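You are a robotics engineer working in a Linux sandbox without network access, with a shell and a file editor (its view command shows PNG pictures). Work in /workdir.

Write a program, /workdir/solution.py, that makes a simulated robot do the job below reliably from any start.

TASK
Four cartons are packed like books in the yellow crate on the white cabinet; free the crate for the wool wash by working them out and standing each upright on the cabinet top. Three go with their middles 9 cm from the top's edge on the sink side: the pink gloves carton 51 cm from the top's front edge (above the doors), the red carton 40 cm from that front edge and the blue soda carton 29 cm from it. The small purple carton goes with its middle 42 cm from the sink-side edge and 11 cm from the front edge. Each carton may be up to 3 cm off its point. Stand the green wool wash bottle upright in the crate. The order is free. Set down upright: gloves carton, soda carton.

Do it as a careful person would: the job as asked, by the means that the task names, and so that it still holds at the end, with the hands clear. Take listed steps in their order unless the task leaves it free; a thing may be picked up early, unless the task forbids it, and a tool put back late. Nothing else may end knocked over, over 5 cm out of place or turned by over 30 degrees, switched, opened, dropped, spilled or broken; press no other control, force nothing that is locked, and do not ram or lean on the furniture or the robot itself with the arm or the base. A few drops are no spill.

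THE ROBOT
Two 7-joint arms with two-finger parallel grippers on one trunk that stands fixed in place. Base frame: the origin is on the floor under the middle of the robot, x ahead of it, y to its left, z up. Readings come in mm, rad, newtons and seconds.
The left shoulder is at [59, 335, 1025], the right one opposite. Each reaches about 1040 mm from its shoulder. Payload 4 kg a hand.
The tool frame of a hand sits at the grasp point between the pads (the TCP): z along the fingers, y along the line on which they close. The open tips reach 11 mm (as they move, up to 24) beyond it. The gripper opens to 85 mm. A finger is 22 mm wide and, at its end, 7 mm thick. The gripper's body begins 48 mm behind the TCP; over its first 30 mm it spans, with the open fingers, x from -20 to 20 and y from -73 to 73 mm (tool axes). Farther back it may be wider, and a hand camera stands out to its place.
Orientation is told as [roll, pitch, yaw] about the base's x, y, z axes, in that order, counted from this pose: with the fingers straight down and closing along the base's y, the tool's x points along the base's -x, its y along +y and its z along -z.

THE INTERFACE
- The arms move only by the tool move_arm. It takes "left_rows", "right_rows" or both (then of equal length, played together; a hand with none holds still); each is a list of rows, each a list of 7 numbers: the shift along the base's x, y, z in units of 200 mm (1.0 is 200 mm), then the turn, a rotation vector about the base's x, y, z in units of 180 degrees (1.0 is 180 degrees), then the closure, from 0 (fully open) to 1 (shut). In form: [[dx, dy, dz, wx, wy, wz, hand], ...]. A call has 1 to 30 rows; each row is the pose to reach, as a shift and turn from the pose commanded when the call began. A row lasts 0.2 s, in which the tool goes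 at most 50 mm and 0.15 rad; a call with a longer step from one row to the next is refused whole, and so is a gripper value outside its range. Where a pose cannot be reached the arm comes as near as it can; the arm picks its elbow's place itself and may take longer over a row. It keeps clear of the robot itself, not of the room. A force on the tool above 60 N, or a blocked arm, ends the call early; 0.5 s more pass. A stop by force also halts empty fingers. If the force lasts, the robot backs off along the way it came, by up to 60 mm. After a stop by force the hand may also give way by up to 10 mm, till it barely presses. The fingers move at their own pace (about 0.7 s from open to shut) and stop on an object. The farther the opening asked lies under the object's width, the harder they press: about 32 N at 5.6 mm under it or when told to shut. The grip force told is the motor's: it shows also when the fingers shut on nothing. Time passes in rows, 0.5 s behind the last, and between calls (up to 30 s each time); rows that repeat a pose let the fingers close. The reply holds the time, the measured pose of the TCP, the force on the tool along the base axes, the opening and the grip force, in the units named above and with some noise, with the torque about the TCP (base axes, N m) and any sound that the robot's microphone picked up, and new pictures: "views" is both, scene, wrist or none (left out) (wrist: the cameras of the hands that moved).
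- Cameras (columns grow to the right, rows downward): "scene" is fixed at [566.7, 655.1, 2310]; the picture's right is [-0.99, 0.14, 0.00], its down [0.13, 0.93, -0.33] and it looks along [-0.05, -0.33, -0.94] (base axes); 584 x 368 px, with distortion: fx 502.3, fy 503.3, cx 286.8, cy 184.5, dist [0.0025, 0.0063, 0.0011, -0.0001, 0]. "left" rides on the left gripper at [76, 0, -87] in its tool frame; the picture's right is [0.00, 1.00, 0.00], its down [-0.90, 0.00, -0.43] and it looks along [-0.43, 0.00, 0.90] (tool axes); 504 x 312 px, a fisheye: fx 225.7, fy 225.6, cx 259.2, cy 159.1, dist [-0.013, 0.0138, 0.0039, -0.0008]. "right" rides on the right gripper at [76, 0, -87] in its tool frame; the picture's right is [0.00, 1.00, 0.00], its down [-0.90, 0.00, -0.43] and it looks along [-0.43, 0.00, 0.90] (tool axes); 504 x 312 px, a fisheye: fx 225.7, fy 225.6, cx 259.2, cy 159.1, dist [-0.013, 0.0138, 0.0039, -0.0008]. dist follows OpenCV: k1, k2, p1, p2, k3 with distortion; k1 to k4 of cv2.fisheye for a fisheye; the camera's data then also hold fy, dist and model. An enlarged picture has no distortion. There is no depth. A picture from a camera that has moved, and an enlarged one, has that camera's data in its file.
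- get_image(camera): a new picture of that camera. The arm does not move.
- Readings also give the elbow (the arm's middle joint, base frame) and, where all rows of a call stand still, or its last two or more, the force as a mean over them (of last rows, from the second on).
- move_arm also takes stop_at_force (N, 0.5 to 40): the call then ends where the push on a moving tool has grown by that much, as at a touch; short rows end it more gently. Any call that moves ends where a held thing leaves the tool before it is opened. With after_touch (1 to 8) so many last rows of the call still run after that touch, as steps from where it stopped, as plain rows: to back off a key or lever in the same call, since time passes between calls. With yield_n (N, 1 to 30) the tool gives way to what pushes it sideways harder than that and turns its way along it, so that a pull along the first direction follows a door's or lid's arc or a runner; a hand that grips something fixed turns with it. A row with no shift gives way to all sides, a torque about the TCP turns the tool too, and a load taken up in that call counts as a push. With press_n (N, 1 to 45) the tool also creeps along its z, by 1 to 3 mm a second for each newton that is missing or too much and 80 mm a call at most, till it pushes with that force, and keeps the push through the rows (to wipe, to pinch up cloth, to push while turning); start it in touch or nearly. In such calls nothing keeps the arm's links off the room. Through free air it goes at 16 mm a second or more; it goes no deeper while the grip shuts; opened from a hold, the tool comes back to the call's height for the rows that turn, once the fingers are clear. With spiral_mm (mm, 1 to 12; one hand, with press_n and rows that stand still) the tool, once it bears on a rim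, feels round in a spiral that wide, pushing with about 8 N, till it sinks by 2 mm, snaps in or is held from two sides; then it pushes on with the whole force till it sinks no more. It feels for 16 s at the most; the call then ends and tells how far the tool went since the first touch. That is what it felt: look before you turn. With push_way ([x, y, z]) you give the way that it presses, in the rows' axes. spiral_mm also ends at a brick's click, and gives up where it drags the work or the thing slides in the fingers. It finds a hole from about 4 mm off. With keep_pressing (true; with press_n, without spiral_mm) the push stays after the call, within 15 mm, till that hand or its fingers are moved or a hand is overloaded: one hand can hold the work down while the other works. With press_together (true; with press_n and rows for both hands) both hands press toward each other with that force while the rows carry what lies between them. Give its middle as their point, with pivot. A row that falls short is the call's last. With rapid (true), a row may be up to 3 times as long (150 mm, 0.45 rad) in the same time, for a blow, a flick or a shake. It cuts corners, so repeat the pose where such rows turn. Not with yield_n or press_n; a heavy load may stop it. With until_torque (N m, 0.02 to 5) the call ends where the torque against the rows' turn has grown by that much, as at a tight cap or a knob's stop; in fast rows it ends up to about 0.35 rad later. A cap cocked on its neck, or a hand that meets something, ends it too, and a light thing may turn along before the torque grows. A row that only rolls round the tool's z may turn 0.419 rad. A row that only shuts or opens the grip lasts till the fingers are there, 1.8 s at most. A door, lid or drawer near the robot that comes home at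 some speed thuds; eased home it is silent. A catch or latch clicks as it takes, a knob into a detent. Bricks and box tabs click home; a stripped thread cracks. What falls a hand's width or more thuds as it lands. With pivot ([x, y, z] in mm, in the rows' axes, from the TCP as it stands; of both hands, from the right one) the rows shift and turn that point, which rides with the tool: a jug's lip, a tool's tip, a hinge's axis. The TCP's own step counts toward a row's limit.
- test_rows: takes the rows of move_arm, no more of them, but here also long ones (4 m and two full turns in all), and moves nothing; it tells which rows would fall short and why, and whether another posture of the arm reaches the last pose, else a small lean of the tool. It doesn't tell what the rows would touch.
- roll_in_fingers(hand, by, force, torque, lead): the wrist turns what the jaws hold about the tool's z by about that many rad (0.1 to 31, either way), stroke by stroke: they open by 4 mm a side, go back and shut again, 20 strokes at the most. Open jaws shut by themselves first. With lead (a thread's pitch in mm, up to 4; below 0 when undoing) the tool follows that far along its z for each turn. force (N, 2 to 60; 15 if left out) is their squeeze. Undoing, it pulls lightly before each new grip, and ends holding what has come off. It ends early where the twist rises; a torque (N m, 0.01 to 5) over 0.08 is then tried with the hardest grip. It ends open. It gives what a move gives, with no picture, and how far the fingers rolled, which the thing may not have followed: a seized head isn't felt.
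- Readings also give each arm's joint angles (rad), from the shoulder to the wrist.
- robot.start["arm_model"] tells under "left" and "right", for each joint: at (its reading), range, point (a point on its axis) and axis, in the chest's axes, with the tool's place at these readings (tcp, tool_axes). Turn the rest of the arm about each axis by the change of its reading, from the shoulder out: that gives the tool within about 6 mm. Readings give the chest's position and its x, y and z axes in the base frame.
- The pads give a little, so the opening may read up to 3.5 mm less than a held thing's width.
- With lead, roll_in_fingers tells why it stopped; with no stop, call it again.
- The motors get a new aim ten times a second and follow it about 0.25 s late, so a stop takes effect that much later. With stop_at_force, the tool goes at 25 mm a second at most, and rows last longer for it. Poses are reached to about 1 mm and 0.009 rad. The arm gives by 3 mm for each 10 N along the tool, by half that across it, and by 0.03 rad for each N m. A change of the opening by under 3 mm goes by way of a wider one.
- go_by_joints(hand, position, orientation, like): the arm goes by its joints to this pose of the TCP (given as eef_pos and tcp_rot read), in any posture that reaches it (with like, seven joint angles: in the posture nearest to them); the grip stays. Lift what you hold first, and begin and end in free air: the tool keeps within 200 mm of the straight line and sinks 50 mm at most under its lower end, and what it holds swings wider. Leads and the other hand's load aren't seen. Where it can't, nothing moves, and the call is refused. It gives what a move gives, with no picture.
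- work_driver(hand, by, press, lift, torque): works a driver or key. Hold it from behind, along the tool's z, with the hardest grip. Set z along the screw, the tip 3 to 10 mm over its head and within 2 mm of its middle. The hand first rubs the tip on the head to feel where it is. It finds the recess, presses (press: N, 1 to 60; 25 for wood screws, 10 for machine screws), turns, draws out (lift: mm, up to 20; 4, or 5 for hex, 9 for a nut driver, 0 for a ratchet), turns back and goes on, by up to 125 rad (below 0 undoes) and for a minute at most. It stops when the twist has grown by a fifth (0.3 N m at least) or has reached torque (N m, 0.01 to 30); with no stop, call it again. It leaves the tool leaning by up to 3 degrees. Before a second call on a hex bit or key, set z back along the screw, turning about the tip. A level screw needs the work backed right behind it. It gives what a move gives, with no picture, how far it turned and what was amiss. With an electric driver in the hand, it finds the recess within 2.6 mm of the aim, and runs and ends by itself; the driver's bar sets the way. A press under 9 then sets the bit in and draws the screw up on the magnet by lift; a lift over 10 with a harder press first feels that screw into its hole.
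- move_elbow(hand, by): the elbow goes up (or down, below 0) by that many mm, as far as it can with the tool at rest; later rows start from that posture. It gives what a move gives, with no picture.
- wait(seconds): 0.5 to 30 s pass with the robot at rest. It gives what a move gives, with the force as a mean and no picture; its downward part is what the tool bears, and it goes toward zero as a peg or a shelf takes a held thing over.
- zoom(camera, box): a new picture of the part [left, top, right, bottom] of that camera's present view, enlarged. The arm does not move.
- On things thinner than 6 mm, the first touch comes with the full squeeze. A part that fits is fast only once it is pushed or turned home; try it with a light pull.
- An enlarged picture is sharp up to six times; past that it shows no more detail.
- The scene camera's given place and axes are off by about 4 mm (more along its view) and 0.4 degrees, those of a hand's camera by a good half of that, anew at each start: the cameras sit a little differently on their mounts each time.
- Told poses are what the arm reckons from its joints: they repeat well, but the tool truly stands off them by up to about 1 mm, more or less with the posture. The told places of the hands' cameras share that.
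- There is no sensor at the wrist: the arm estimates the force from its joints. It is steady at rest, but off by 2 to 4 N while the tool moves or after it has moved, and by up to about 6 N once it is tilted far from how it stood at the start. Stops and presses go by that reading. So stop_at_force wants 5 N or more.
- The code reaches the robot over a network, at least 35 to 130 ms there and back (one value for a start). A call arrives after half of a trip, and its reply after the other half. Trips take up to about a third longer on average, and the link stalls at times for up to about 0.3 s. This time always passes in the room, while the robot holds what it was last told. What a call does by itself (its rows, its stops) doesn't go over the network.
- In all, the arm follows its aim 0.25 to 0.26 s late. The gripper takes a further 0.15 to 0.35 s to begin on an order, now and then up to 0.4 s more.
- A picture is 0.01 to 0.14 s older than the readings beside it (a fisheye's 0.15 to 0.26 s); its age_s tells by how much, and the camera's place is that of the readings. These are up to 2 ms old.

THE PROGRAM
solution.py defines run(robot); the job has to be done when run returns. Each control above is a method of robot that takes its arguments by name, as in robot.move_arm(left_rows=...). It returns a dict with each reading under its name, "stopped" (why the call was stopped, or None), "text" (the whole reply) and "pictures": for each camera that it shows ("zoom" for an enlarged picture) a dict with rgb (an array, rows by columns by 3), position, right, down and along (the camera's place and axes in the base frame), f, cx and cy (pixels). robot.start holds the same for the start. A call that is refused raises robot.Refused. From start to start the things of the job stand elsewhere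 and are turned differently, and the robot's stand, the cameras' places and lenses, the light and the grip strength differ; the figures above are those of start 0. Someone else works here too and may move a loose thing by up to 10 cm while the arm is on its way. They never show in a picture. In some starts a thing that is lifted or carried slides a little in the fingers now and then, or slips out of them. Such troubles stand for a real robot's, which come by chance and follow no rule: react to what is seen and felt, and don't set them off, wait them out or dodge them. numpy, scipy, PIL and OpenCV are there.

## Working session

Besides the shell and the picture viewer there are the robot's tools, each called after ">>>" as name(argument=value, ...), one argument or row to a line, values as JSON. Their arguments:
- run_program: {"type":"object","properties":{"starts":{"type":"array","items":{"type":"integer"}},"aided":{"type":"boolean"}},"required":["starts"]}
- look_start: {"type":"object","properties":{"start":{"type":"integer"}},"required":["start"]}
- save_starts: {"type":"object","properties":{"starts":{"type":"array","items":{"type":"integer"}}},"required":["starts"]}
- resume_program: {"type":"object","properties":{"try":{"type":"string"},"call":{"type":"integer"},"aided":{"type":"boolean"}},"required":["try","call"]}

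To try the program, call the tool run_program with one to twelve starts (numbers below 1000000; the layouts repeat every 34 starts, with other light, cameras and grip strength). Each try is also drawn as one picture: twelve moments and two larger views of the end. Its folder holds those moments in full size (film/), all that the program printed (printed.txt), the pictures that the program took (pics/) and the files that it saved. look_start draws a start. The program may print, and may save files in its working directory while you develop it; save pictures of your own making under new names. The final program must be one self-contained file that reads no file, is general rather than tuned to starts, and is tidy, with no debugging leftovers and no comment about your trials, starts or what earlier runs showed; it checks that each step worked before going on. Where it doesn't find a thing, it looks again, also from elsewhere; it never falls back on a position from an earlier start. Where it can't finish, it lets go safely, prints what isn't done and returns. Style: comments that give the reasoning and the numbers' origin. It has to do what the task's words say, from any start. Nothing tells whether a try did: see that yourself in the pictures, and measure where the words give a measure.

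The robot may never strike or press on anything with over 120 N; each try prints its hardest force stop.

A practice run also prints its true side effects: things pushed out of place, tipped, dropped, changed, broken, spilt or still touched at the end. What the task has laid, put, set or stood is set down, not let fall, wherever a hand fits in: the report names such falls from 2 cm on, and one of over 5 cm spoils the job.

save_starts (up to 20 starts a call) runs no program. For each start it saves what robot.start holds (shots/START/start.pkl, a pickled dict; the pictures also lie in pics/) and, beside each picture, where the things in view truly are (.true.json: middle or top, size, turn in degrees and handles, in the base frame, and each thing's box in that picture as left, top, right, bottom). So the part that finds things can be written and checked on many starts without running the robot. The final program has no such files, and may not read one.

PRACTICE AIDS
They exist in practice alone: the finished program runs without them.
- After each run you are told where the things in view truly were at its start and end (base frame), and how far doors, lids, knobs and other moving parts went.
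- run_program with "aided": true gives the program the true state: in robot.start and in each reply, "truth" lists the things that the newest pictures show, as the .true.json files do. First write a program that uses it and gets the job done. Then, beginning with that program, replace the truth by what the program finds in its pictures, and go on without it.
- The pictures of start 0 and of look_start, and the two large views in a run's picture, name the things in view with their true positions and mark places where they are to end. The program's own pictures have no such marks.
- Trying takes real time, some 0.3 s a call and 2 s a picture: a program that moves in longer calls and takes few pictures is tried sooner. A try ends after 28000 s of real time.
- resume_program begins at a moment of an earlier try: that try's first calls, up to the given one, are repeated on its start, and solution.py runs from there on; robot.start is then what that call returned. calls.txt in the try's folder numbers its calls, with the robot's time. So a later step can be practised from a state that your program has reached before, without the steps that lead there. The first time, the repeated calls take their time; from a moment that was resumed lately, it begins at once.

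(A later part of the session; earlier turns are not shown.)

```bash
cd /workdir && ls && cat build.sh && cat exp/drop3.py && wc -l src/*.py
```

```text
an6.py
an_bird.py
an_col.py
an_fitshape.py
an_shape.py
build.sh
data.py
dev.py
exp
geo.py
kin0.py
lay.py
lib.py
log.txt
mont.py
pics
rep.py
runs
shots
show.sh
solution.py
src
start0
summ.py
t_140.py
t_159.py
t_blue.py
t_bright.py
t_close.py
t_dbg.py
t_dbg2.py
t_dbg3.py
t_ends.py
t_fake.py
t_fallen.py
t_fallen2.py
t_fix.py
t_fix2.py
t_flip.py
t_fuzz.py
t_gone.py
t_groups.py
t_hand.py
t_hand2.py
t_hand3.py
t_hand4.py
t_hard.py
t_hard2.py
t_jumps.py
t_land.py
t_miss.py
t_notice.py
t_notice2.py
t_notice3.py
t_ov.py
t_plan.py
t_post.py
t_route.py
t_slides.py
t_survey.py
t_survey2.py
t_top.py
t_top2.py
t_top3.py
trouble.sh
v
viz.py
#!/bin/bash
# build.sh [dev]: concatenates src into solution.py
cd /workdir; cat src/*.py > solution.py; [ "$1" = dev ] && cat dev.py >> solution.py; python3 -m py_compile solution.py && wc -l solution.py; rm -rf __pycache__

def _exp(robot):
    job=Job(robot); job.survey(); W=job.world
    key='bottle'; rng=np.random.default_rng(int(W.things['crate'].place[0]*100))
    aim=lambda: Aim(W.on_top(370,130)[None]+grid((-20,0,20),(-20,0,20),0),np.zeros(9),None)
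    conds=[28,40,56]; first=rng.integers(3); out=[]
    job.move(key,aim); home=job.things[key].place.copy()
    arm,plan=job.approach(key,aim()); way0=plan.grasp[3:]
    try:
      for n in range(15):
        h=conds[(first+n)%3]; stride=12
        arm.asked=open_width(job.things[key])
        arm.go([stand_off(job.things[key],grasp_pose(job.things[key],*way0,plan.depth))],CARRY)
        arm.go([grasp_pose(job.things[key],*way0,plan.depth)],CAREFUL); arm.set_gap(40)
        pose=arm.pose; a=np.radians(rng.uniform(-45,45)); way=arm.axes[:,1]*rng.choice([-1,1]); way=about_z(np.degrees(a))@way; end=np.append(home[:2]+pose[:2]-job.things[key].place[:2],[pose[2]+h,*way0])
        if arm.follow([pose+h*RISE,end-np.append(way*stride*3,[0,0])],CAREFUL) or not arm.holds(job.things[key]): out.append('nat')
        else:
          rows=arm.rows(np.arange(1,8)[:,None]*stride*way,np.zeros((7,3))); k=2
          R=rows[arm.side+'_rows']
          for r in R[k:k+2]: r[6]=1-52/85
          arm.play(rows)
        g=arm.read('finger_gap'); arm.set_gap(72)
        arm.go([backed(arm.pose,55)],CAREFUL); robot.wait(seconds=1.0); job.eyes.look(arm.side,'scene')
        t=_T[key]; p=np.array(t['centre'][:2])+5*about_z(t['yaw'])[:2,0]; out.append('%d%s:%s'%(h,'c' if g>43 else '','X' if t['tilt']>20 else 'ok%d'%np.linalg.norm(p-home[:2])))
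        if t['tilt']>20: break
        job.things[key]=job.things[key].at([*p,TOP],about_z(t['yaw']))
    finally: _bi.print(' '.join(out))
_run=_exp
  219 src/a_model.py
  265 src/b_vision.py
  189 src/c_plan.py
  319 src/d_world.py
  138 src/e_arm.py
  119 src/f_eyes.py
  101 src/g_grip.py
  291 src/h_job.py
 1641 total
```

```bash
cd /workdir && cat src/a_model.py src/b_vision.py
```

```text
"""Empties the yellow crate onto the cabinet top and stands the wool wash in it.

The things are found by fitting their shapes to their colours in the pictures.
Grasps and paths are then searched in that model of the room, and each step is
checked by the finger gap, the force and a new picture. Lengths are in mm and
in the base frame, angles in degrees unless rad is written.
"""
import copy
import itertools
from collections import Counter, namedtuple
from functools import partial

import cv2
import numpy as np
from scipy.sparse.csgraph import dijkstra
from scipy.spatial.transform import Rotation

# ------------------------------------------------------------------ the room
# The sizes and weights are those of the furniture and the things themselves.
# Where each of them stands is found anew in every run.

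TOP = 870.0                   # height of the cabinet top
TOP_SIZE = (600.0, 800.0)     # front edge to back, sink side to far side
DOOR_EDGE = (-19, 0, -22)     # the doors' upper outer edge, from the top's front edge
FLOOR = 4.0                   # thickness of the crate's floor
RIM = 90.0                    # height of the crate

# The task's points: mm from the front edge, mm from the sink-side edge.
GOALS = {"pink": (510, 90), "red": (400, 90), "blue": (290, 90), "purple": (110, 420)}
GOAL_TOLERANCE = 30.0

# Ranges of hue (degrees) and saturation after white balance. The least
# saturation is about half the paint's, so that outlines fall on mid-edge.
COLOURS = {
    "pink": ((315, 349), (0.17, 0.52)),
    "red": ((347, 372), (0.48, 1.0)),
    "blue": ((203, 236), (0.35, 1.0)),
    "purple": ((252, 300), (0.27, 1.0)),
    "green": ((82, 145), (0.17, 1.0)),
    "lemon": ((50, 72), (0.22, 0.62)),
    "yellow": ((36, 62), (0.62, 1.0)),
}

UP = np.array([0.0, 0.0, 1.0])


class Stuck(Exception):
    """A step cannot be done; the message says why."""


def about_z(degrees):
    """Rotation matrix, or matrices, about the vertical."""
    return Rotation.from_rotvec(np.radians(degrees)[..., None] * UP).as_matrix()


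def wrap(degrees, period=360.0):
    """The equivalent angle nearest to zero."""
    return (degrees + period / 2) % period - period / 2


def slab(length, width, low, high, radius=0.0, x=0.0, y=0.0):
    """An upright box with rounded side edges: middle, half sizes, radius."""
    return (np.array([x, y, (low + high) / 2]),
            np.array([length, width, high - low]) / 2, radius)


def disc(diameter, low, high, x=0.0, y=0.0):
    return slab(diameter, diameter, low, high, diameter / 2, x, y)


def block(x0, x1, y0, y1, low, high):
    return slab(x1 - x0, y1 - y0, low, high, 0.0, (x0 + x1) / 2, (y0 + y1) / 2)


def slab_distance(points, slabs):
    """Signed distance from points to the nearest of the slabs."""
    least = np.inf
    for middle, half, radius in slabs:
        x, y, z = np.moveaxis(np.abs(points - middle) - half + [radius, radius, 0], -1, 0)
        side = (np.hypot(np.maximum(x, 0), np.maximum(y, 0))
                + np.minimum(np.maximum(x, y), 0) - radius)
        least = np.minimum(least, np.hypot(np.maximum(side, 0), np.maximum(z, 0))
                           + np.minimum(np.maximum(side, z), 0))
    return least


class Balls:
    """A shape made of balls."""

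    def __init__(self, middles, radii):
        self.middles, self.radii = middles, np.broadcast_to(radii, len(middles))

    def distance(self, points, within):
        least = within
        for middle, radius in zip(self.middles, self.radii):
            least = np.minimum(least, np.linalg.norm(points - middle, axis=-1) - radius)
        return least


class Thing:
    """A rigid shape made of slabs. Its frame sits in the middle of its foot, x along its length."""

    def __init__(self, name, slabs, colours=(), outline=None, carton=False, weight=0.0):
        self.name, self.slabs = name, slabs
        self.weight = weight                 # in newtons
        self.colours = colours               # of its body, then of its label and cap
        self.outline = outline or slabs      # the shape as a camera sees it
        self.carton = carton                 # a carton's end toward +x is a white panel of text
        self.low = np.min([middle - half for middle, half, _ in slabs], axis=0)
        self.high = np.max([middle + half for middle, half, _ in slabs], axis=0)
        self.size = self.high - self.low
        self.place, self.turn = None, np.eye(3)
        self.skins = {}

    def at(self, place, turn):
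        """The same thing in another pose."""
        other = copy.copy(self)
        other.place, other.turn = np.asarray(place, float), turn
        return other

    @property
    def middle(self):
        return self.place + self.turn[:, 2] * self.high[2] / 2

    @property
    def top(self):
        return self.place + self.turn[:, 2] * self.high[2]

    @property
    def yaw(self):
        return np.degrees(np.arctan2(self.turn[1, 0], self.turn[0, 0]))

    @property
    def lean(self):
        return np.degrees(np.arccos(np.clip(self.turn[2, 2], -1, 1)))

    def distance(self, points, within=150.0):
        """Signed distance to the surface; only roughly beyond `within`, to save work."""
        local = (points - self.place) @ self.turn
        x, y, z = np.moveaxis(np.maximum(self.low - local, local - self.high), -1, 0)
        result = np.maximum(np.maximum(x, y), z)
        near = result < within
        if near.any():
            result[near] = slab_distance(local[near], self.slabs)
        return result

    def skin(self, step):
        """Points on the outline about `step` apart, and their normals scaled by their area."""
        if step not in self.skins:
            count = np.maximum(np.round(self.size / step).astype(int), 2)
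            cell = self.size / count
            cells = np.moveaxis(np.indices(count + 2), 0, -1)
            inside = slab_distance(self.low + (cells - 0.5) * cell, self.outline) < 0
            points, areas = [], []
            for axis, way in enumerate(np.eye(3)):
                faces = np.argwhere(np.diff(inside, axis=axis))
                points.append(self.low + (faces - 0.5 + way / 2) * cell)
                areas.append(np.full(len(faces), cell.prod() / cell[axis]))
            points, areas = np.vstack(points), np.concatenate(areas)
            normals = np.stack([slab_distance(points + way, self.outline)
                                - slab_distance(points - way, self.outline)
                                for way in np.eye(3)], axis=-1)
            normals /= np.linalg.norm(normals, axis=1, keepdims=True) + 1e-9
            points -= slab_distance(points, self.outline)[:, None] * normals
            # A staircase of cell faces has |nx| + |ny| + |nz| times the true area.
            areas /= np.maximum(np.abs(normals).sum(axis=1), 1)
            keep = normals[:, 0] < (0.9 if self.carton else 2)
            self.skins[step] = points[keep], (normals * areas[:, None])[keep]
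        return self.skins[step]

    def balls(self, step):
        """Balls about `step` apart that cover the outline."""
        return Balls(self.skin(step)[0] @ self.turn.T + self.place, 0.6 * step)


def catalogue():
    """The loose things on the cabinet, by the names used in this program."""
    def carton(name, colour, length, width, height, weight):
        return Thing(name, [slab(length, width, 0, height)], [colour], carton=True, weight=weight)

    crate_walls = [slab(200, 260, 0, FLOOR),
                   slab(4, 260, 0, RIM, x=-98), slab(4, 260, 0, RIM, x=98),
                   slab(200, 4, 0, RIM, y=-128), slab(200, 4, 0, RIM, y=128)]
    # The jug's handle stands out of the outline that is fitted, and it may be on either side.
    jug_outline = [slab(178, 108, 0, 260, 45), slab(148, 84, 0, 300, 42), slab(108, 68, 0, 322, 34),
                   disc(58, 0, 340), disc(46, 0, 368)]
    jug = jug_outline + [slab(186, 114, 0, 250, 45), slab(160, 50, 0, 306, 25),
                         slab(120, 50, 0, 326, 25)]
    ammonia = [disc(86, 0, 255), disc(68, 0, 278), disc(48, 0, 295), disc(34, 0, 321)]
    # The wool wash's frame is on the axis of its cap, which has a wider collar.
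    wool_wash = [slab(112, 72, 0, 185, 30), slab(92, 60, 0, 205, 30), slab(74, 52, 0, 220, 26),
                 slab(60, 50, 0, 234, 25), disc(48, 0, 250), disc(34, 0, 281)]
    return {
        "ammonia": Thing("ammonia bottle", ammonia, ["lemon", "purple"]),
        "jug": Thing("bleach jug", jug, ["yellow", "red", "blue", "lemon"], outline=jug_outline),
        "crate": Thing("crate", crate_walls, ["yellow"], outline=[slab(200, 260, 0, RIM, 10)]),
        "bottle": Thing("wool wash bottle", wool_wash, ["green"], weight=10.5),
        "pink": carton("pink gloves carton", "pink", 100, 40, 180, 2.5),
        "blue": carton("blue soda carton", "blue", 110, 55, 170, 10.0),
        "purple": carton("purple carton", "purple", 90, 40, 140, 2.0),
        "red": carton("red carton", "red", 120, 40, 150, 3.0),
    }


def fixtures():
    """What is built in round the cabinet, from the top's front corner on the sink side."""
    return [Thing(name, slabs) for name, slabs in {
        "cabinet and sink": [block(-30, 630, -470, 800, -200, 0)],
        "wall": [block(625, 900, -700, 1200, -200, 1000)],
        "gas pipe": [disc(24, 0, 430, 606, 235), block(600, 630, 215, 255, 229, 245),
                     block(550, 630, -330, 250, 395, 455)],
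        "switch": [block(608, 630, 450, 570, 190, 290)],
        "wall box": [block(458, 630, 100, 365, 483, 630)],
        "shelf": [block(380, 630, -500, 900, 730, 1000)],
        "tap": [block(430, 630, -290, -90, 100, 240)],
        "partition": [block(-90, 630, -610, -455, -200, 250)],
    }.items()]


# -------------------------------------------------------------------- seeing

def ramp(values, zero, one):
    """0 at `zero`, 1 at `one`, straight between them and level beyond."""
    return np.clip((values - zero) / (one - zero), 0, 1)


def filled(mask):
    """The mask with its holes filled."""
    mask = mask.astype(np.uint8)
    rims = cv2.findContours(mask, cv2.RETR_EXTERNAL, cv2.CHAIN_APPROX_SIMPLE)[0]
    return cv2.drawContours(mask, rims, -1, 1, cv2.FILLED) > 0


class View:
    """One picture with its camera."""

    def __init__(self, picture):
        self.picture = picture
        self.eye = np.array(picture["position"], float)
        self.axes = np.array([picture[key] for key in ("right", "down", "along")], float).T
        rgb = picture["rgb"].astype(np.float32) / 255
        # Wall, top and sink are grey, so the greyish pixels show the colour cast.
        high, low = rgb.max(axis=2), rgb.min(axis=2)
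        self.glare = high > 0.99
        grey = rgb[(high > 0.27) & ~self.glare & (high - low < 0.22 * high)]
        if len(grey):
            cast = np.median(grey / grey.mean(axis=1, keepdims=True), axis=0)
            rgb = np.minimum(rgb / cast, 1 / cast.max())     # overexposed channels stay equal
        self.hue, self.saturation, self.value = cv2.split(cv2.cvtColor(rgb, cv2.COLOR_RGB2HSV))
        self.masks = {
            colour: (((self.hue - first) % 360 <= last - first) & (self.saturation >= least)
                     & (self.saturation <= most) & (self.value > 0.12))
            for colour, ((first, last), (least, most)) in COLOURS.items()}
        # Closing takes in the seams of mixed colour between one thing and the next.
        self.coloured = filled(cv2.morphologyEx(self.mask(COLOURS).astype(np.uint8),
                                                cv2.MORPH_CLOSE, np.ones((5, 5), np.uint8)))
        self.hidden = np.zeros_like(self.coloured)     # where an arm or a shelf is in the way

    def mask(self, colours):
        return np.any([self.masks[colour] for colour in colours], axis=0)

    def tints(self):
        """The shares of red, green and blue in each pixel, which shadows hardly change."""
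        rgb = self.picture["rgb"].astype(np.float32) + 10
        return cv2.GaussianBlur(rgb / rgb.sum(axis=2, keepdims=True), (0, 0), 1.5)

    def pixels(self, seen):
        """Columns and rows of points given in the camera's axes, by OpenCV's lens models."""
        p = self.picture
        x, y, z = np.moveaxis(seen, -1, 0)
        off_axis = np.hypot(x, y) + 1e-6
        k = [float(value) for value in p.get("dist", np.zeros(5))]
        if p.get("model") == "fisheye":
            r = np.arctan2(off_axis, z)
            terms = k[:4]
        else:
            r = np.minimum(off_axis / np.maximum(z, 1e-3), 2.0)
            terms = [k[0], k[1], k[4]]
        scale = r * (1 + sum(term * (r * r) ** (i + 1) for i, term in enumerate(terms))) / off_axis
        return ((float(p["cx"]) + float(p["f"]) * scale * x).astype(np.float32),
                (float(p["cy"]) + float(p.get("fy", p["f"])) * scale * y).astype(np.float32))

    def covered(self, balls):
        """The pixels in which any of the balls shows, with a margin for the lens's stretching."""
        canvas = np.zeros(self.value.shape, np.uint8)
        seen = (balls.middles - self.eye) @ self.axes
        sizes = 1.25 * self.picture["f"] * balls.radii / np.linalg.norm(seen, axis=1) + 2
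        circles = np.column_stack([*self.pixels(seen), sizes])
        for column, row, size in circles[seen[:, 2] > balls.radii]:
            cv2.circle(canvas, (int(column), int(row)), int(size), 1, cv2.FILLED)
        return canvas > 0

    def hide(self, shapes):
        for balls in shapes:
            self.hidden |= self.covered(balls)


Fit = namedtuple("Fit", "score thing")


def best_pose(agreement, thing, freedoms, rounds):
    """Pattern search for the pose of a thing that agrees best with the pictures.

    Each freedom is a shift (mm) and a turn about the thing's middle (rad): the first stride.
    """
    pattern = np.array(list(itertools.product((0, -1, 1), repeat=len(freedoms))))
    pattern = pattern[np.abs(pattern).sum(axis=1) <= 2] @ np.array(freedoms, float)
    for _ in range(rounds):
        turns = Rotation.from_rotvec(pattern[:, 3:]).as_matrix() @ thing.turn
        places = thing.middle + pattern[:, :3] - turns[:, :, 2] * thing.high[2] / 2
        scores = agreement(places, turns)
        best = np.argmax(scores)
        thing = thing.at(places[best], turns[best])
        pattern *= 0.5 if best == 0 else 0.95
    return Fit(scores[best], thing)


# For a thing in some pose: the largest share of its silhouette that has its colour in any one view,
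# the share of all clear votes that are against it, and the solid angle of its colour in all views.
Support = namedtuple("Support", "shown denied area")


class Evidence:
    """What some views say about where one thing is, given the other things already found."""

    def __init__(self, thing, views, others=(), unhidden=False):
        self.thing, self.views, self.maps = thing, views, {}
        for view in views:
            # +1 on the thing's colour, print included, and -1 on plain background; half that in
            # glare, which bleaches pale paint too. The black gripper says nothing, and other things
            # say little, as they may stand in front.
            votes = -ramp(view.value, 0.18, 0.32) * np.where(view.glare, 0.5, 1.0)
            votes[view.coloured] = -1.0 if unhidden else -0.12
            votes[view.mask(thing.colours)] = 0.3
            votes[filled(view.mask(thing.colours[:1]))] = 1.0
            for other in others:
                shared = set(other.colours) & set(thing.colours)
                if shared:
                    votes[view.covered(other.balls(20)) & view.mask(shared)] = 0.0
            votes[view.hidden] = 0.0
            self.maps[view, 0] = votes.astype(np.float32)

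    def votes(self, view, places, turns, step):
        """For each pose and surface point: the vote there and the solid angle it covers."""
        points, normals = (part.astype(np.float32) for part in self.thing.skin(step))
        eyes = np.einsum("nji,nj->ni", turns, view.eye - places).astype(np.float32)
        seen = (points - eyes[:, None]) @ (turns.transpose(0, 2, 1) @ view.axes).astype(np.float32)
        facing = np.maximum(eyes @ normals.T - (points * normals).sum(axis=1), 0)
        ranges = np.einsum("nij,nij->ni", seen, seen) ** 0.5
        # The map is blurred to the spacing of the points, or their sum would be bumpy.
        blur = max(round(0.9 * step * view.picture["f"] / ranges.mean()) / 2, 0.5)
        if (view, blur) not in self.maps:
            self.maps[view, blur] = cv2.GaussianBlur(self.maps[view, 0], (0, 0), blur)
        votes = cv2.remap(self.maps[view, blur], *view.pixels(seen), cv2.INTER_LINEAR)
        return votes, facing / np.maximum(ranges, 70) ** 3     # nothing comes nearer to a lens

    def agreement(self, places, turns, step):
        """The votes summed over the thing's silhouettes, for each of the poses."""
        total = np.zeros(len(places))
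        for view, first in itertools.product(self.views, range(0, len(places), 1000)):
            part = slice(first, first + 1000)
            votes, angles = self.votes(view, places[part], turns[part], step)
            # Something unknown may hide the thing altogether, so one view's "no" is limited.
            total[part] += np.maximum((votes * angles).sum(axis=1), -0.4 * angles.sum(axis=1))
        return total

    def support(self, thing):
        """How well the views bear out a thing in this pose."""
        sums = []
        for view in self.views:
            votes, angles = self.votes(view, thing.place[None], thing.turn[None], 5)
            sums.append([angles[votes > 0.5].sum(), angles[votes < -0.7].sum(), angles.sum()])
        yes, no, whole = np.transpose(sums) + [[0], [0], [1e-9]]
        # A little of the whole counts as "yes", so that a mere sliver in view doesn't decide.
        return Support((yes / whole).max(), no.sum() / (yes + no + 0.05 * whole).sum(), yes.sum())

    def refine(self, thing, shift, turn, step, rounds=16):
        """The best fit near a pose for a thing that rests on the top, given the first strides."""
        freedoms = np.diag([shift, shift, 0, 0, 0, np.radians(turn)])[[0, 1, 5]]
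        return best_pose(partial(self.agreement, step=step), thing, freedoms, rounds)

    def search(self, spots, turns, others=()):
        """The best fit near the given middles and orientations that leaves room for the others."""
        thing = self.thing
        middles, turns = np.repeat(spots, len(turns), axis=0), np.tile(turns, (len(spots), 1, 1))
        places = middles - turns[:, :, 2] * thing.high[2] / 2
        scores = self.agreement(places, turns, 30)
        core = middles[:, None] + turns[:, None, :, 0] * thing.size[0] * [[-0.3], [0], [0.3]]
        for other in others:
            scores[other.distance(core).min(axis=1) < 3] = -np.inf
        fits = []
        for _ in range(4):
            best = np.argmax(scores)
            rough = thing.at(places[best], turns[best])
            fits.append(self.refine(rough, 10, 12, step=12, rounds=10))
            alike = np.abs(turns[:, :, 0] @ turns[best, :, 0]) > 0.8
            scores[alike & (np.linalg.norm(middles - middles[best], axis=1) < 45)] = -np.inf
        return self.refine(max(fits, key=lambda fit: fit.score).thing, 3, 4, step=6).thing


class Imprint:
    """The look of a held carton's top, print and all, by which later pictures follow it."""

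    def __init__(self, thing, view):
        points, normals = thing.skin(2.5)
        sight = (view.eye - thing.place) @ thing.turn - points
        facing = ((sight * normals).sum(axis=1)
                  / (np.linalg.norm(sight, axis=1) * np.linalg.norm(normals, axis=1)))
        self.points = points[(facing > 0.15) & (points[:, 2] > thing.high[2] - 50)]
        pose = thing.place[None], thing.turn[None]
        own = cv2.erode(filled(view.mask(thing.colours)).astype(np.float32), np.ones((3, 3)))
        self.points = self.points[self.sample(own, view, *pose)[0] > 0.5]
        if len(self.points) < 30:
            raise Stuck(f"the {thing.name} is not seen between the fingers")
        self.looks = self.sample(view.tints(), view, *pose)[0]

    def sample(self, image, view, places, turns):
        points = self.points @ turns.transpose(0, 2, 1) + places[:, None]
        return cv2.remap(image, *view.pixels((points - view.eye) @ view.axes), cv2.INTER_LINEAR)

    def find(self, thing, across, view):
        """The carton's pose in this view. It may have sunk and swung between the pads."""
        tints, along = view.tints(), np.cross(across, UP)

        def agreement(places, turns):
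            # The light's colour may differ, and the fingers may hide some of the points.
            change = self.sample(tints, view, places, turns) - self.looks
            change -= np.median(change, axis=1, keepdims=True)
            return -np.minimum(np.abs(change).sum(axis=2), 0.15).mean(axis=1)

        freedoms = [[0, 0, 3, 0, 0, 0], [*2 * along, 0, 0, 0], [*across, 0, 0, 0],
                    [*-0.01 * thing.high[2] * along, *0.02 * across]]
        fits = [best_pose(agreement, thing.at(thing.place - sunk * UP, thing.turn), freedoms, 20)
                for sunk in range(0, 41, 8)]
        return max(fits, key=lambda fit: fit.score).thing


def grid(xs, ys, z):
    return np.array([(x, y, z) for x in xs for y in ys], float)


def edge_map(view, points, axis, inward):
    """On a level grid of points: how much the picture brightens inward across an edge, and how much
    it changes in any way. Each is 1 for a clear edge that has plain grey on its inner side."""
    where = view.pixels((points - view.eye) @ view.axes)
    plain = ramp(view.saturation, 0.35, 0.25) * ramp(view.value, 0.2, 0.3) * ~view.hidden
    plain = np.roll(cv2.remap(plain, *where, cv2.INTER_LINEAR), -4 * inward, axis)
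    looks = cv2.remap(np.dstack([np.log(view.value + 0.1), view.saturation]), *where,
                      cv2.INTER_LINEAR, borderMode=cv2.BORDER_REPLICATE)
    looks = cv2.GaussianBlur(looks, (0, 0), sigmaX=(3, 0.7)[axis], sigmaY=(0.7, 3)[axis])
    rise = inward * np.gradient(looks, axis=axis) / 0.06
    return plain * np.tanh([rise[..., 0], np.hypot(rise[..., 0], 2 * rise[..., 1])])


def find_top(views, crate):
    """The top's front corner on the sink side, its yaw, and how much of each of those edges shows.

    All views are mapped onto the top's plane. There its rectangle, which holds the crate, is laid
    where the pictures turn darker outward along its front, sink-side and far edges. The doors'
    upper edge is asked for as well, or it might be taken for the front edge.
    """
    cell = 2.0
    depth, width = (int(side / cell) for side in TOP_SIZE)
    offsets = np.moveaxis(np.indices((2 * depth, 2 * width)), 0, -1) * cell - TOP_SIZE
    plane = np.dstack([offsets + crate.place[:2], np.full(offsets.shape[:2], TOP)])
    edges = sum(np.array([edge_map(view, plane, 0, 1)[0],
                          edge_map(view, plane + DOOR_EDGE, 0, 1)[1],
                          edge_map(view, plane, 1, 1)[0],
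                          edge_map(view, plane, 1, -1)[0]]) for view in views)
    best = (-np.inf,)
    for yaw in np.arange(-10, 10.1, 0.25):
        warp = cv2.getRotationMatrix2D((width, depth), -yaw, 1.0)
        turned = np.array([cv2.warpAffine(edge, warp, edge.shape[::-1]) for edge in edges])
        across, back = turned[:2, :depth].cumsum(axis=2), turned[2:].cumsum(axis=1)
        front, doors = across[..., width:] - across[..., :width]
        sink, far = back[:, depth:] - back[:, :depth]
        score = front + 0.7 * doors + sink[:, :width] + 0.5 * far[:, width:]
        corner = np.unravel_index(np.argmax(score), score.shape)
        if score[corner] > best[0]:
            shown = min(front[corner] / width, sink[corner] / depth)
            best = score[corner], offsets[corner], yaw, shown
    _, offset, yaw, shown = best
    turn = about_z(yaw)
    return np.append(crate.place[:2], TOP) + turn @ np.append(offset, 0), turn, shown
```

```bash
cd /workdir && cat src/c_plan.py
```

```text
# ------------------------------------------------------------------ planning
# A pose of a hand is [x, y, z, heading, tilt]. The fingers close level and across the heading.
# At tilt 0 they point down, at 90 along the heading, with the camera on the upper side.

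WRIST, FOREARM, UPPER_ARM = 309.0, 314.0, 421.0     # lengths in the robot's arm model
RISE = np.array([0.0, 0.0, 1.0, 0.0, 0.0])          # 1 mm up, as a change of pose
SWING = np.array([1.0, 1.0, 1.0, 2.5, 3.5])         # about how far the hand's parts move, per unit
ROOMY = 30.0      # more clearance than this brings nothing
SAG = 15.0        # kept free under a carried thing, as it may slide in the fingers
# A carton that falls on one edge gets enough spin to tip over from about 65 mm up. At this height
# there is a margin for its speed, and one that slips out is still just clear of the fingers.
LOW = 40.0
# The arm's own weight (N) as it acts at the elbow, the wrist and the TCP, and the most moment
# (N mm) that the shoulder motor holds. At full stretch that leaves under 1 kg for a load.
OWN_WEIGHT, SHOULDER_MOMENT = (18.9, 21.0, 10.8), 37200.0
# The robot's camera mast, and the beam that carries its arms.
TRUNK = [disc(80, 0, 1900), block(-100, 130, -470, 470, 0, 900)]


def tool_axes(poses):
    heading, tilt = np.moveaxis(np.radians(np.asarray(poses)[..., 3:]), -1, 0)
    ahead = np.stack([np.cos(heading), np.sin(heading), 0 * heading], axis=-1)
    sin, cos = np.sin(tilt)[..., None], np.cos(tilt)[..., None]
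    return np.stack([cos * ahead + sin * UP, np.cross(ahead, UP), sin * ahead - cos * UP], axis=-1)


def tip_reach(gap):
    """How far the fingertips stand beyond the TCP; they swing forward as they close."""
    return float(np.interp(gap, [0, 40, 60, 85], [24, 22.3, 20, 11]))


def hand_balls(gap):
    """Balls that cover the hand, as rows of x, y, z (tool axes) and radius."""
    tip, pad = tip_reach(gap), gap / 2
    finger = [(x, pad + 3.5, tip - 4, 4) for x in (-7, 7)]
    finger += [(x, pad + 6.5, tip - z, 6.5) for x in (-4.5, 4.5) for z in (13, 22, 31)]
    finger += [(0, pad + 16, tip - 50, 14), (0, pad / 2 + 37, tip / 2 - 56, 14),
               (0, pad / 3 + 46, -75, 14), (0, 25, -70, 23), (55, 24, -153, 22)]
    body = [(0, 0, -70, 23), (-36, 0, -100, 26), (52, 0, -110, 18), (80, 0, -100, 24),
            (0, 0, -115, 38), (0, 0, -150, 42)]
    body += [(0, 0, z, 48) for z in (-190, -230, -270, -WRIST)]
    return np.array(finger + [(x, -y, z, r) for x, y, z, r in finger] + body, float)


def probe_points(thing):
    """Points that stand for a thing in a clearance test: its foot closely, the rest sparsely."""
    _, half, radius = thing.slabs[0]
    foot = grid(*(np.linspace(-side, side, int(side / 6) + 1) for side in half[:2]), 0.0)
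    core = np.clip(foot, radius - half, half - radius) * [1, 1, 0]
    beyond = np.linalg.norm(foot - core, axis=1, keepdims=True)
    foot = core + (foot - core) * np.minimum(1, radius / (beyond + 1e-9))
    return np.vstack([foot, thing.skin(45)[0]]) @ thing.turn.T + thing.place


class Reach:
    """The shape of one arm, with a given opening and load, among given obstacles."""

    def __init__(self, shoulder, gap, obstacles=(), load=None, weight=0.0, ground=None):
        self.shoulder, self.obstacles = shoulder, obstacles
        self.weights = np.add(OWN_WEIGHT, [0, 0, weight + 1.5])    # 1.5 N are kept in hand
        self.load = np.zeros((0, 3)) if load is None else load     # points in tool axes
        self.ground = ground                                       # what a load should stay over
        self.hand = np.vstack([hand_balls(gap), np.pad(self.load, ((0, 0), (0, 1)))])

    def shape(self, poses):
        """Middles and radii of the balls, and how many mm of reach are to spare."""
        axes = tool_axes(poses)
        wrist = poses[:, :3] - WRIST * axes[:, :, 2]
        span = np.linalg.norm(wrist - self.shoulder, axis=1, keepdims=True)
        along = (wrist - self.shoulder) / span
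        upward = UP - along * along[:, 2:]
        upward /= np.linalg.norm(upward, axis=1, keepdims=True) + 1e-9
        run = (span ** 2 + UPPER_ARM ** 2 - FOREARM ** 2) / (2 * span)
        bend = np.sqrt(np.maximum(UPPER_ARM ** 2 - run ** 2, 0))
        forearm = self.shoulder + run * along + bend * upward - wrist
        # The elbow is taken to be up. The arm may swing it aside, so the balls grow toward it.
        parts = np.linspace(0.2, 1, 5)
        middles = np.hstack([poses[:, None, :3] + self.hand[:, :3] @ axes.transpose(0, 2, 1),
                             wrist[:, None] + parts[:, None] * forearm[:, None]])
        radii = np.hstack([np.tile(self.hand[:, 3], (len(poses), 1)), 48 + 0.3 * bend * parts])
        # Limits: the elbow stretched or folded, the wrist's 2 rad of bend, the shoulder's strength.
        levers = np.stack([wrist + forearm, wrist, poses[:, :3]], axis=1) - self.shoulder
        moment = np.linalg.norm(self.weights @ levers[..., :2], axis=1)
        wrist_bend = np.arccos(np.clip(-(forearm * axes[:, :, 2]).sum(axis=1) / FOREARM, -1, 1))
        spare = np.min([728 - span[:, 0], span[:, 0] - 270, (1.98 - wrist_bend) * 150,
                        (SHOULDER_MOMENT - moment) / self.weights.sum()], axis=0)
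        return middles, radii, spare

    def room(self, poses):
        """For each pose the least clearance (far below 0 if out of reach), and the spare reach."""
        middles, radii, spare = self.shape(poses)
        gaps = [obstacle.distance(middles, radii + ROOMY) - radii for obstacle in self.obstacles]
        # The arm keeps its elbow clear of the robot by itself, so there only the hand counts.
        gaps.append(slab_distance(middles[:, :len(self.hand)], TRUNK) - self.hand[:, 3])
        least = np.min([gap.min(axis=1) for gap in gaps], axis=0)
        return np.minimum(least, ROOMY + 20 * np.minimum(spare, 0)), spare

    def price(self, poses, need):
        """The cost of a mm of travel at each pose: more where it is tight or a fall is bad."""
        clear, spare = self.room(poses)
        price = 1 + ((ROOMY - clear) / 7) ** 2 + 3 * ramp(spare, 25, 0)
        if self.ground is not None:
            axes = tool_axes(poses)
            height = poses[:, 2] + (self.load @ axes[0, 2]).min() + SAG - TOP
            under = poses[:, :3] + axes @ self.load.mean(axis=0)
            under[:, 2] = TOP - 100
            price += 3 * ramp(self.ground.distance(under), -50, 0)
            price *= 1 + 3 * ramp(height, LOW, LOW + 20)
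        return np.where(clear < need(poses), np.inf, price)

    def path_costs(self, paths, need):
        """Costs of paths with equally many corners, sampled every 10 mm or closer."""
        total = np.zeros(len(paths))
        for starts, ends in zip(paths.transpose(1, 0, 2), paths.transpose(1, 0, 2)[1:]):
            lengths = np.linalg.norm((ends - starts) * SWING, axis=1)
            poses = np.linspace(starts, ends, int(lengths.max() / 10) + 2)
            prices = self.price(poses.reshape(-1, 5), need).reshape(len(poses), -1)
            total += prices.mean(axis=0) * (lengths + 1)
        return total

    def route(self, start, goal):
        """Corners of a cheap, clear path between two poses, or None.

        A roadmap of random poses is searched; its edges are tested only as paths ask for them.
        """
        ends = np.array([start, goal])
        at_ends = self.room(ends)[0]

        def need(poses):
            """12 mm of clearance; less close to an end that has less itself."""
            away = np.linalg.norm((poses[:, None] - ends) * SWING, axis=-1)
            return np.minimum(12, (at_ends - 2 + 0.1 * away).min(axis=1))

        if at_ends[1] < 2 or at_ends[0] < -15:
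            return None
        straight = np.linalg.norm((goal - start) * SWING) + 1
        if self.path_costs(ends[None], need)[0] < 1.3 * straight:
            return ends
        # A load keeps its tilt; an empty hand may lean.
        spread = np.array([130, 150, 0, 30, 0 if len(self.load) else 15])
        random = np.random.default_rng(0)
        low, high = ends.min(axis=0) - spread, ends.max(axis=0) + spread + 200 * RISE
        # The poses lie above the straight line, round both ends, along the line, and all about.
        nodes = np.vstack([
            ends, *(np.linspace(start, goal, 6) + rise * RISE for rise in (0, 40, 80, 130, 190)),
            np.repeat(ends, 60, axis=0) + random.normal(0, 0.25, (120, 5)) * (spread + 80 * RISE),
            np.linspace(start, goal, 400) + random.normal(0, 0.4, (400, 5)) * spread
            + random.uniform(-1, 1, (400, 1)) * np.maximum(abs(goal - start) * RISE, 60 * RISE),
            random.uniform(low, high, (500, 5))])
        if len(self.load):      # a load also gets many poses that are level with the lower end
            nodes = np.vstack([nodes, nodes[2::3] * (1 - RISE) + ends[:, 2].min() * RISE])
        prices = self.price(nodes, need)
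        nodes, prices = nodes[np.isfinite(prices)], prices[np.isfinite(prices)]
        lengths = np.linalg.norm((nodes[:, None] - nodes) * SWING, axis=-1) + 1
        near = lengths <= np.sort(lengths, axis=1)[:, min(18, len(nodes) - 1), None]
        costs = np.where(near | near.T, lengths * (prices[:, None] + prices) / 2, 0)
        tested = np.zeros_like(near)
        while True:
            before = dijkstra(costs, indices=0, return_predecessors=True)[1]
            if before[1] < 0:
                return None
            path = [1]
            while path[0]:
                path.insert(0, before[path[0]])
            edges = np.array([edge for edge in zip(path, path[1:]) if not tested[edge]])
            if not len(edges):
                return self.smooth(nodes[path], need, spread, random)
            a, b = edges.T
            costs[a, b] = costs[b, a] = np.nan_to_num(self.path_costs(nodes[edges], need), posinf=0)
            tested[a, b] = tested[b, a] = True

    def smooth(self, path, need, spread, random):
        """Drops corners that aren't needed and moves the others to where the path is cheaper."""
        for size in (0.25, 0.15, 0.08):
            index = 1
            while index < len(path) - 1:
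                trials = np.tile(path[index - 1:index + 2], (14, 1, 1))
                trials[1, 1] = trials[0, ::2].mean(axis=0)
                trials[2:, 1] += random.normal(0, size, (12, 5)) * spread
                trials[8:, 1, 2] += random.normal(0, 100 * size, 6)
                costs = self.path_costs(trials, need)
                if costs[1] < 1.03 * costs.min():
                    path = np.delete(path, index, axis=0)
                else:
                    path[index] = trials[np.argmin(costs), 1]
                    index += 1
        return path
```

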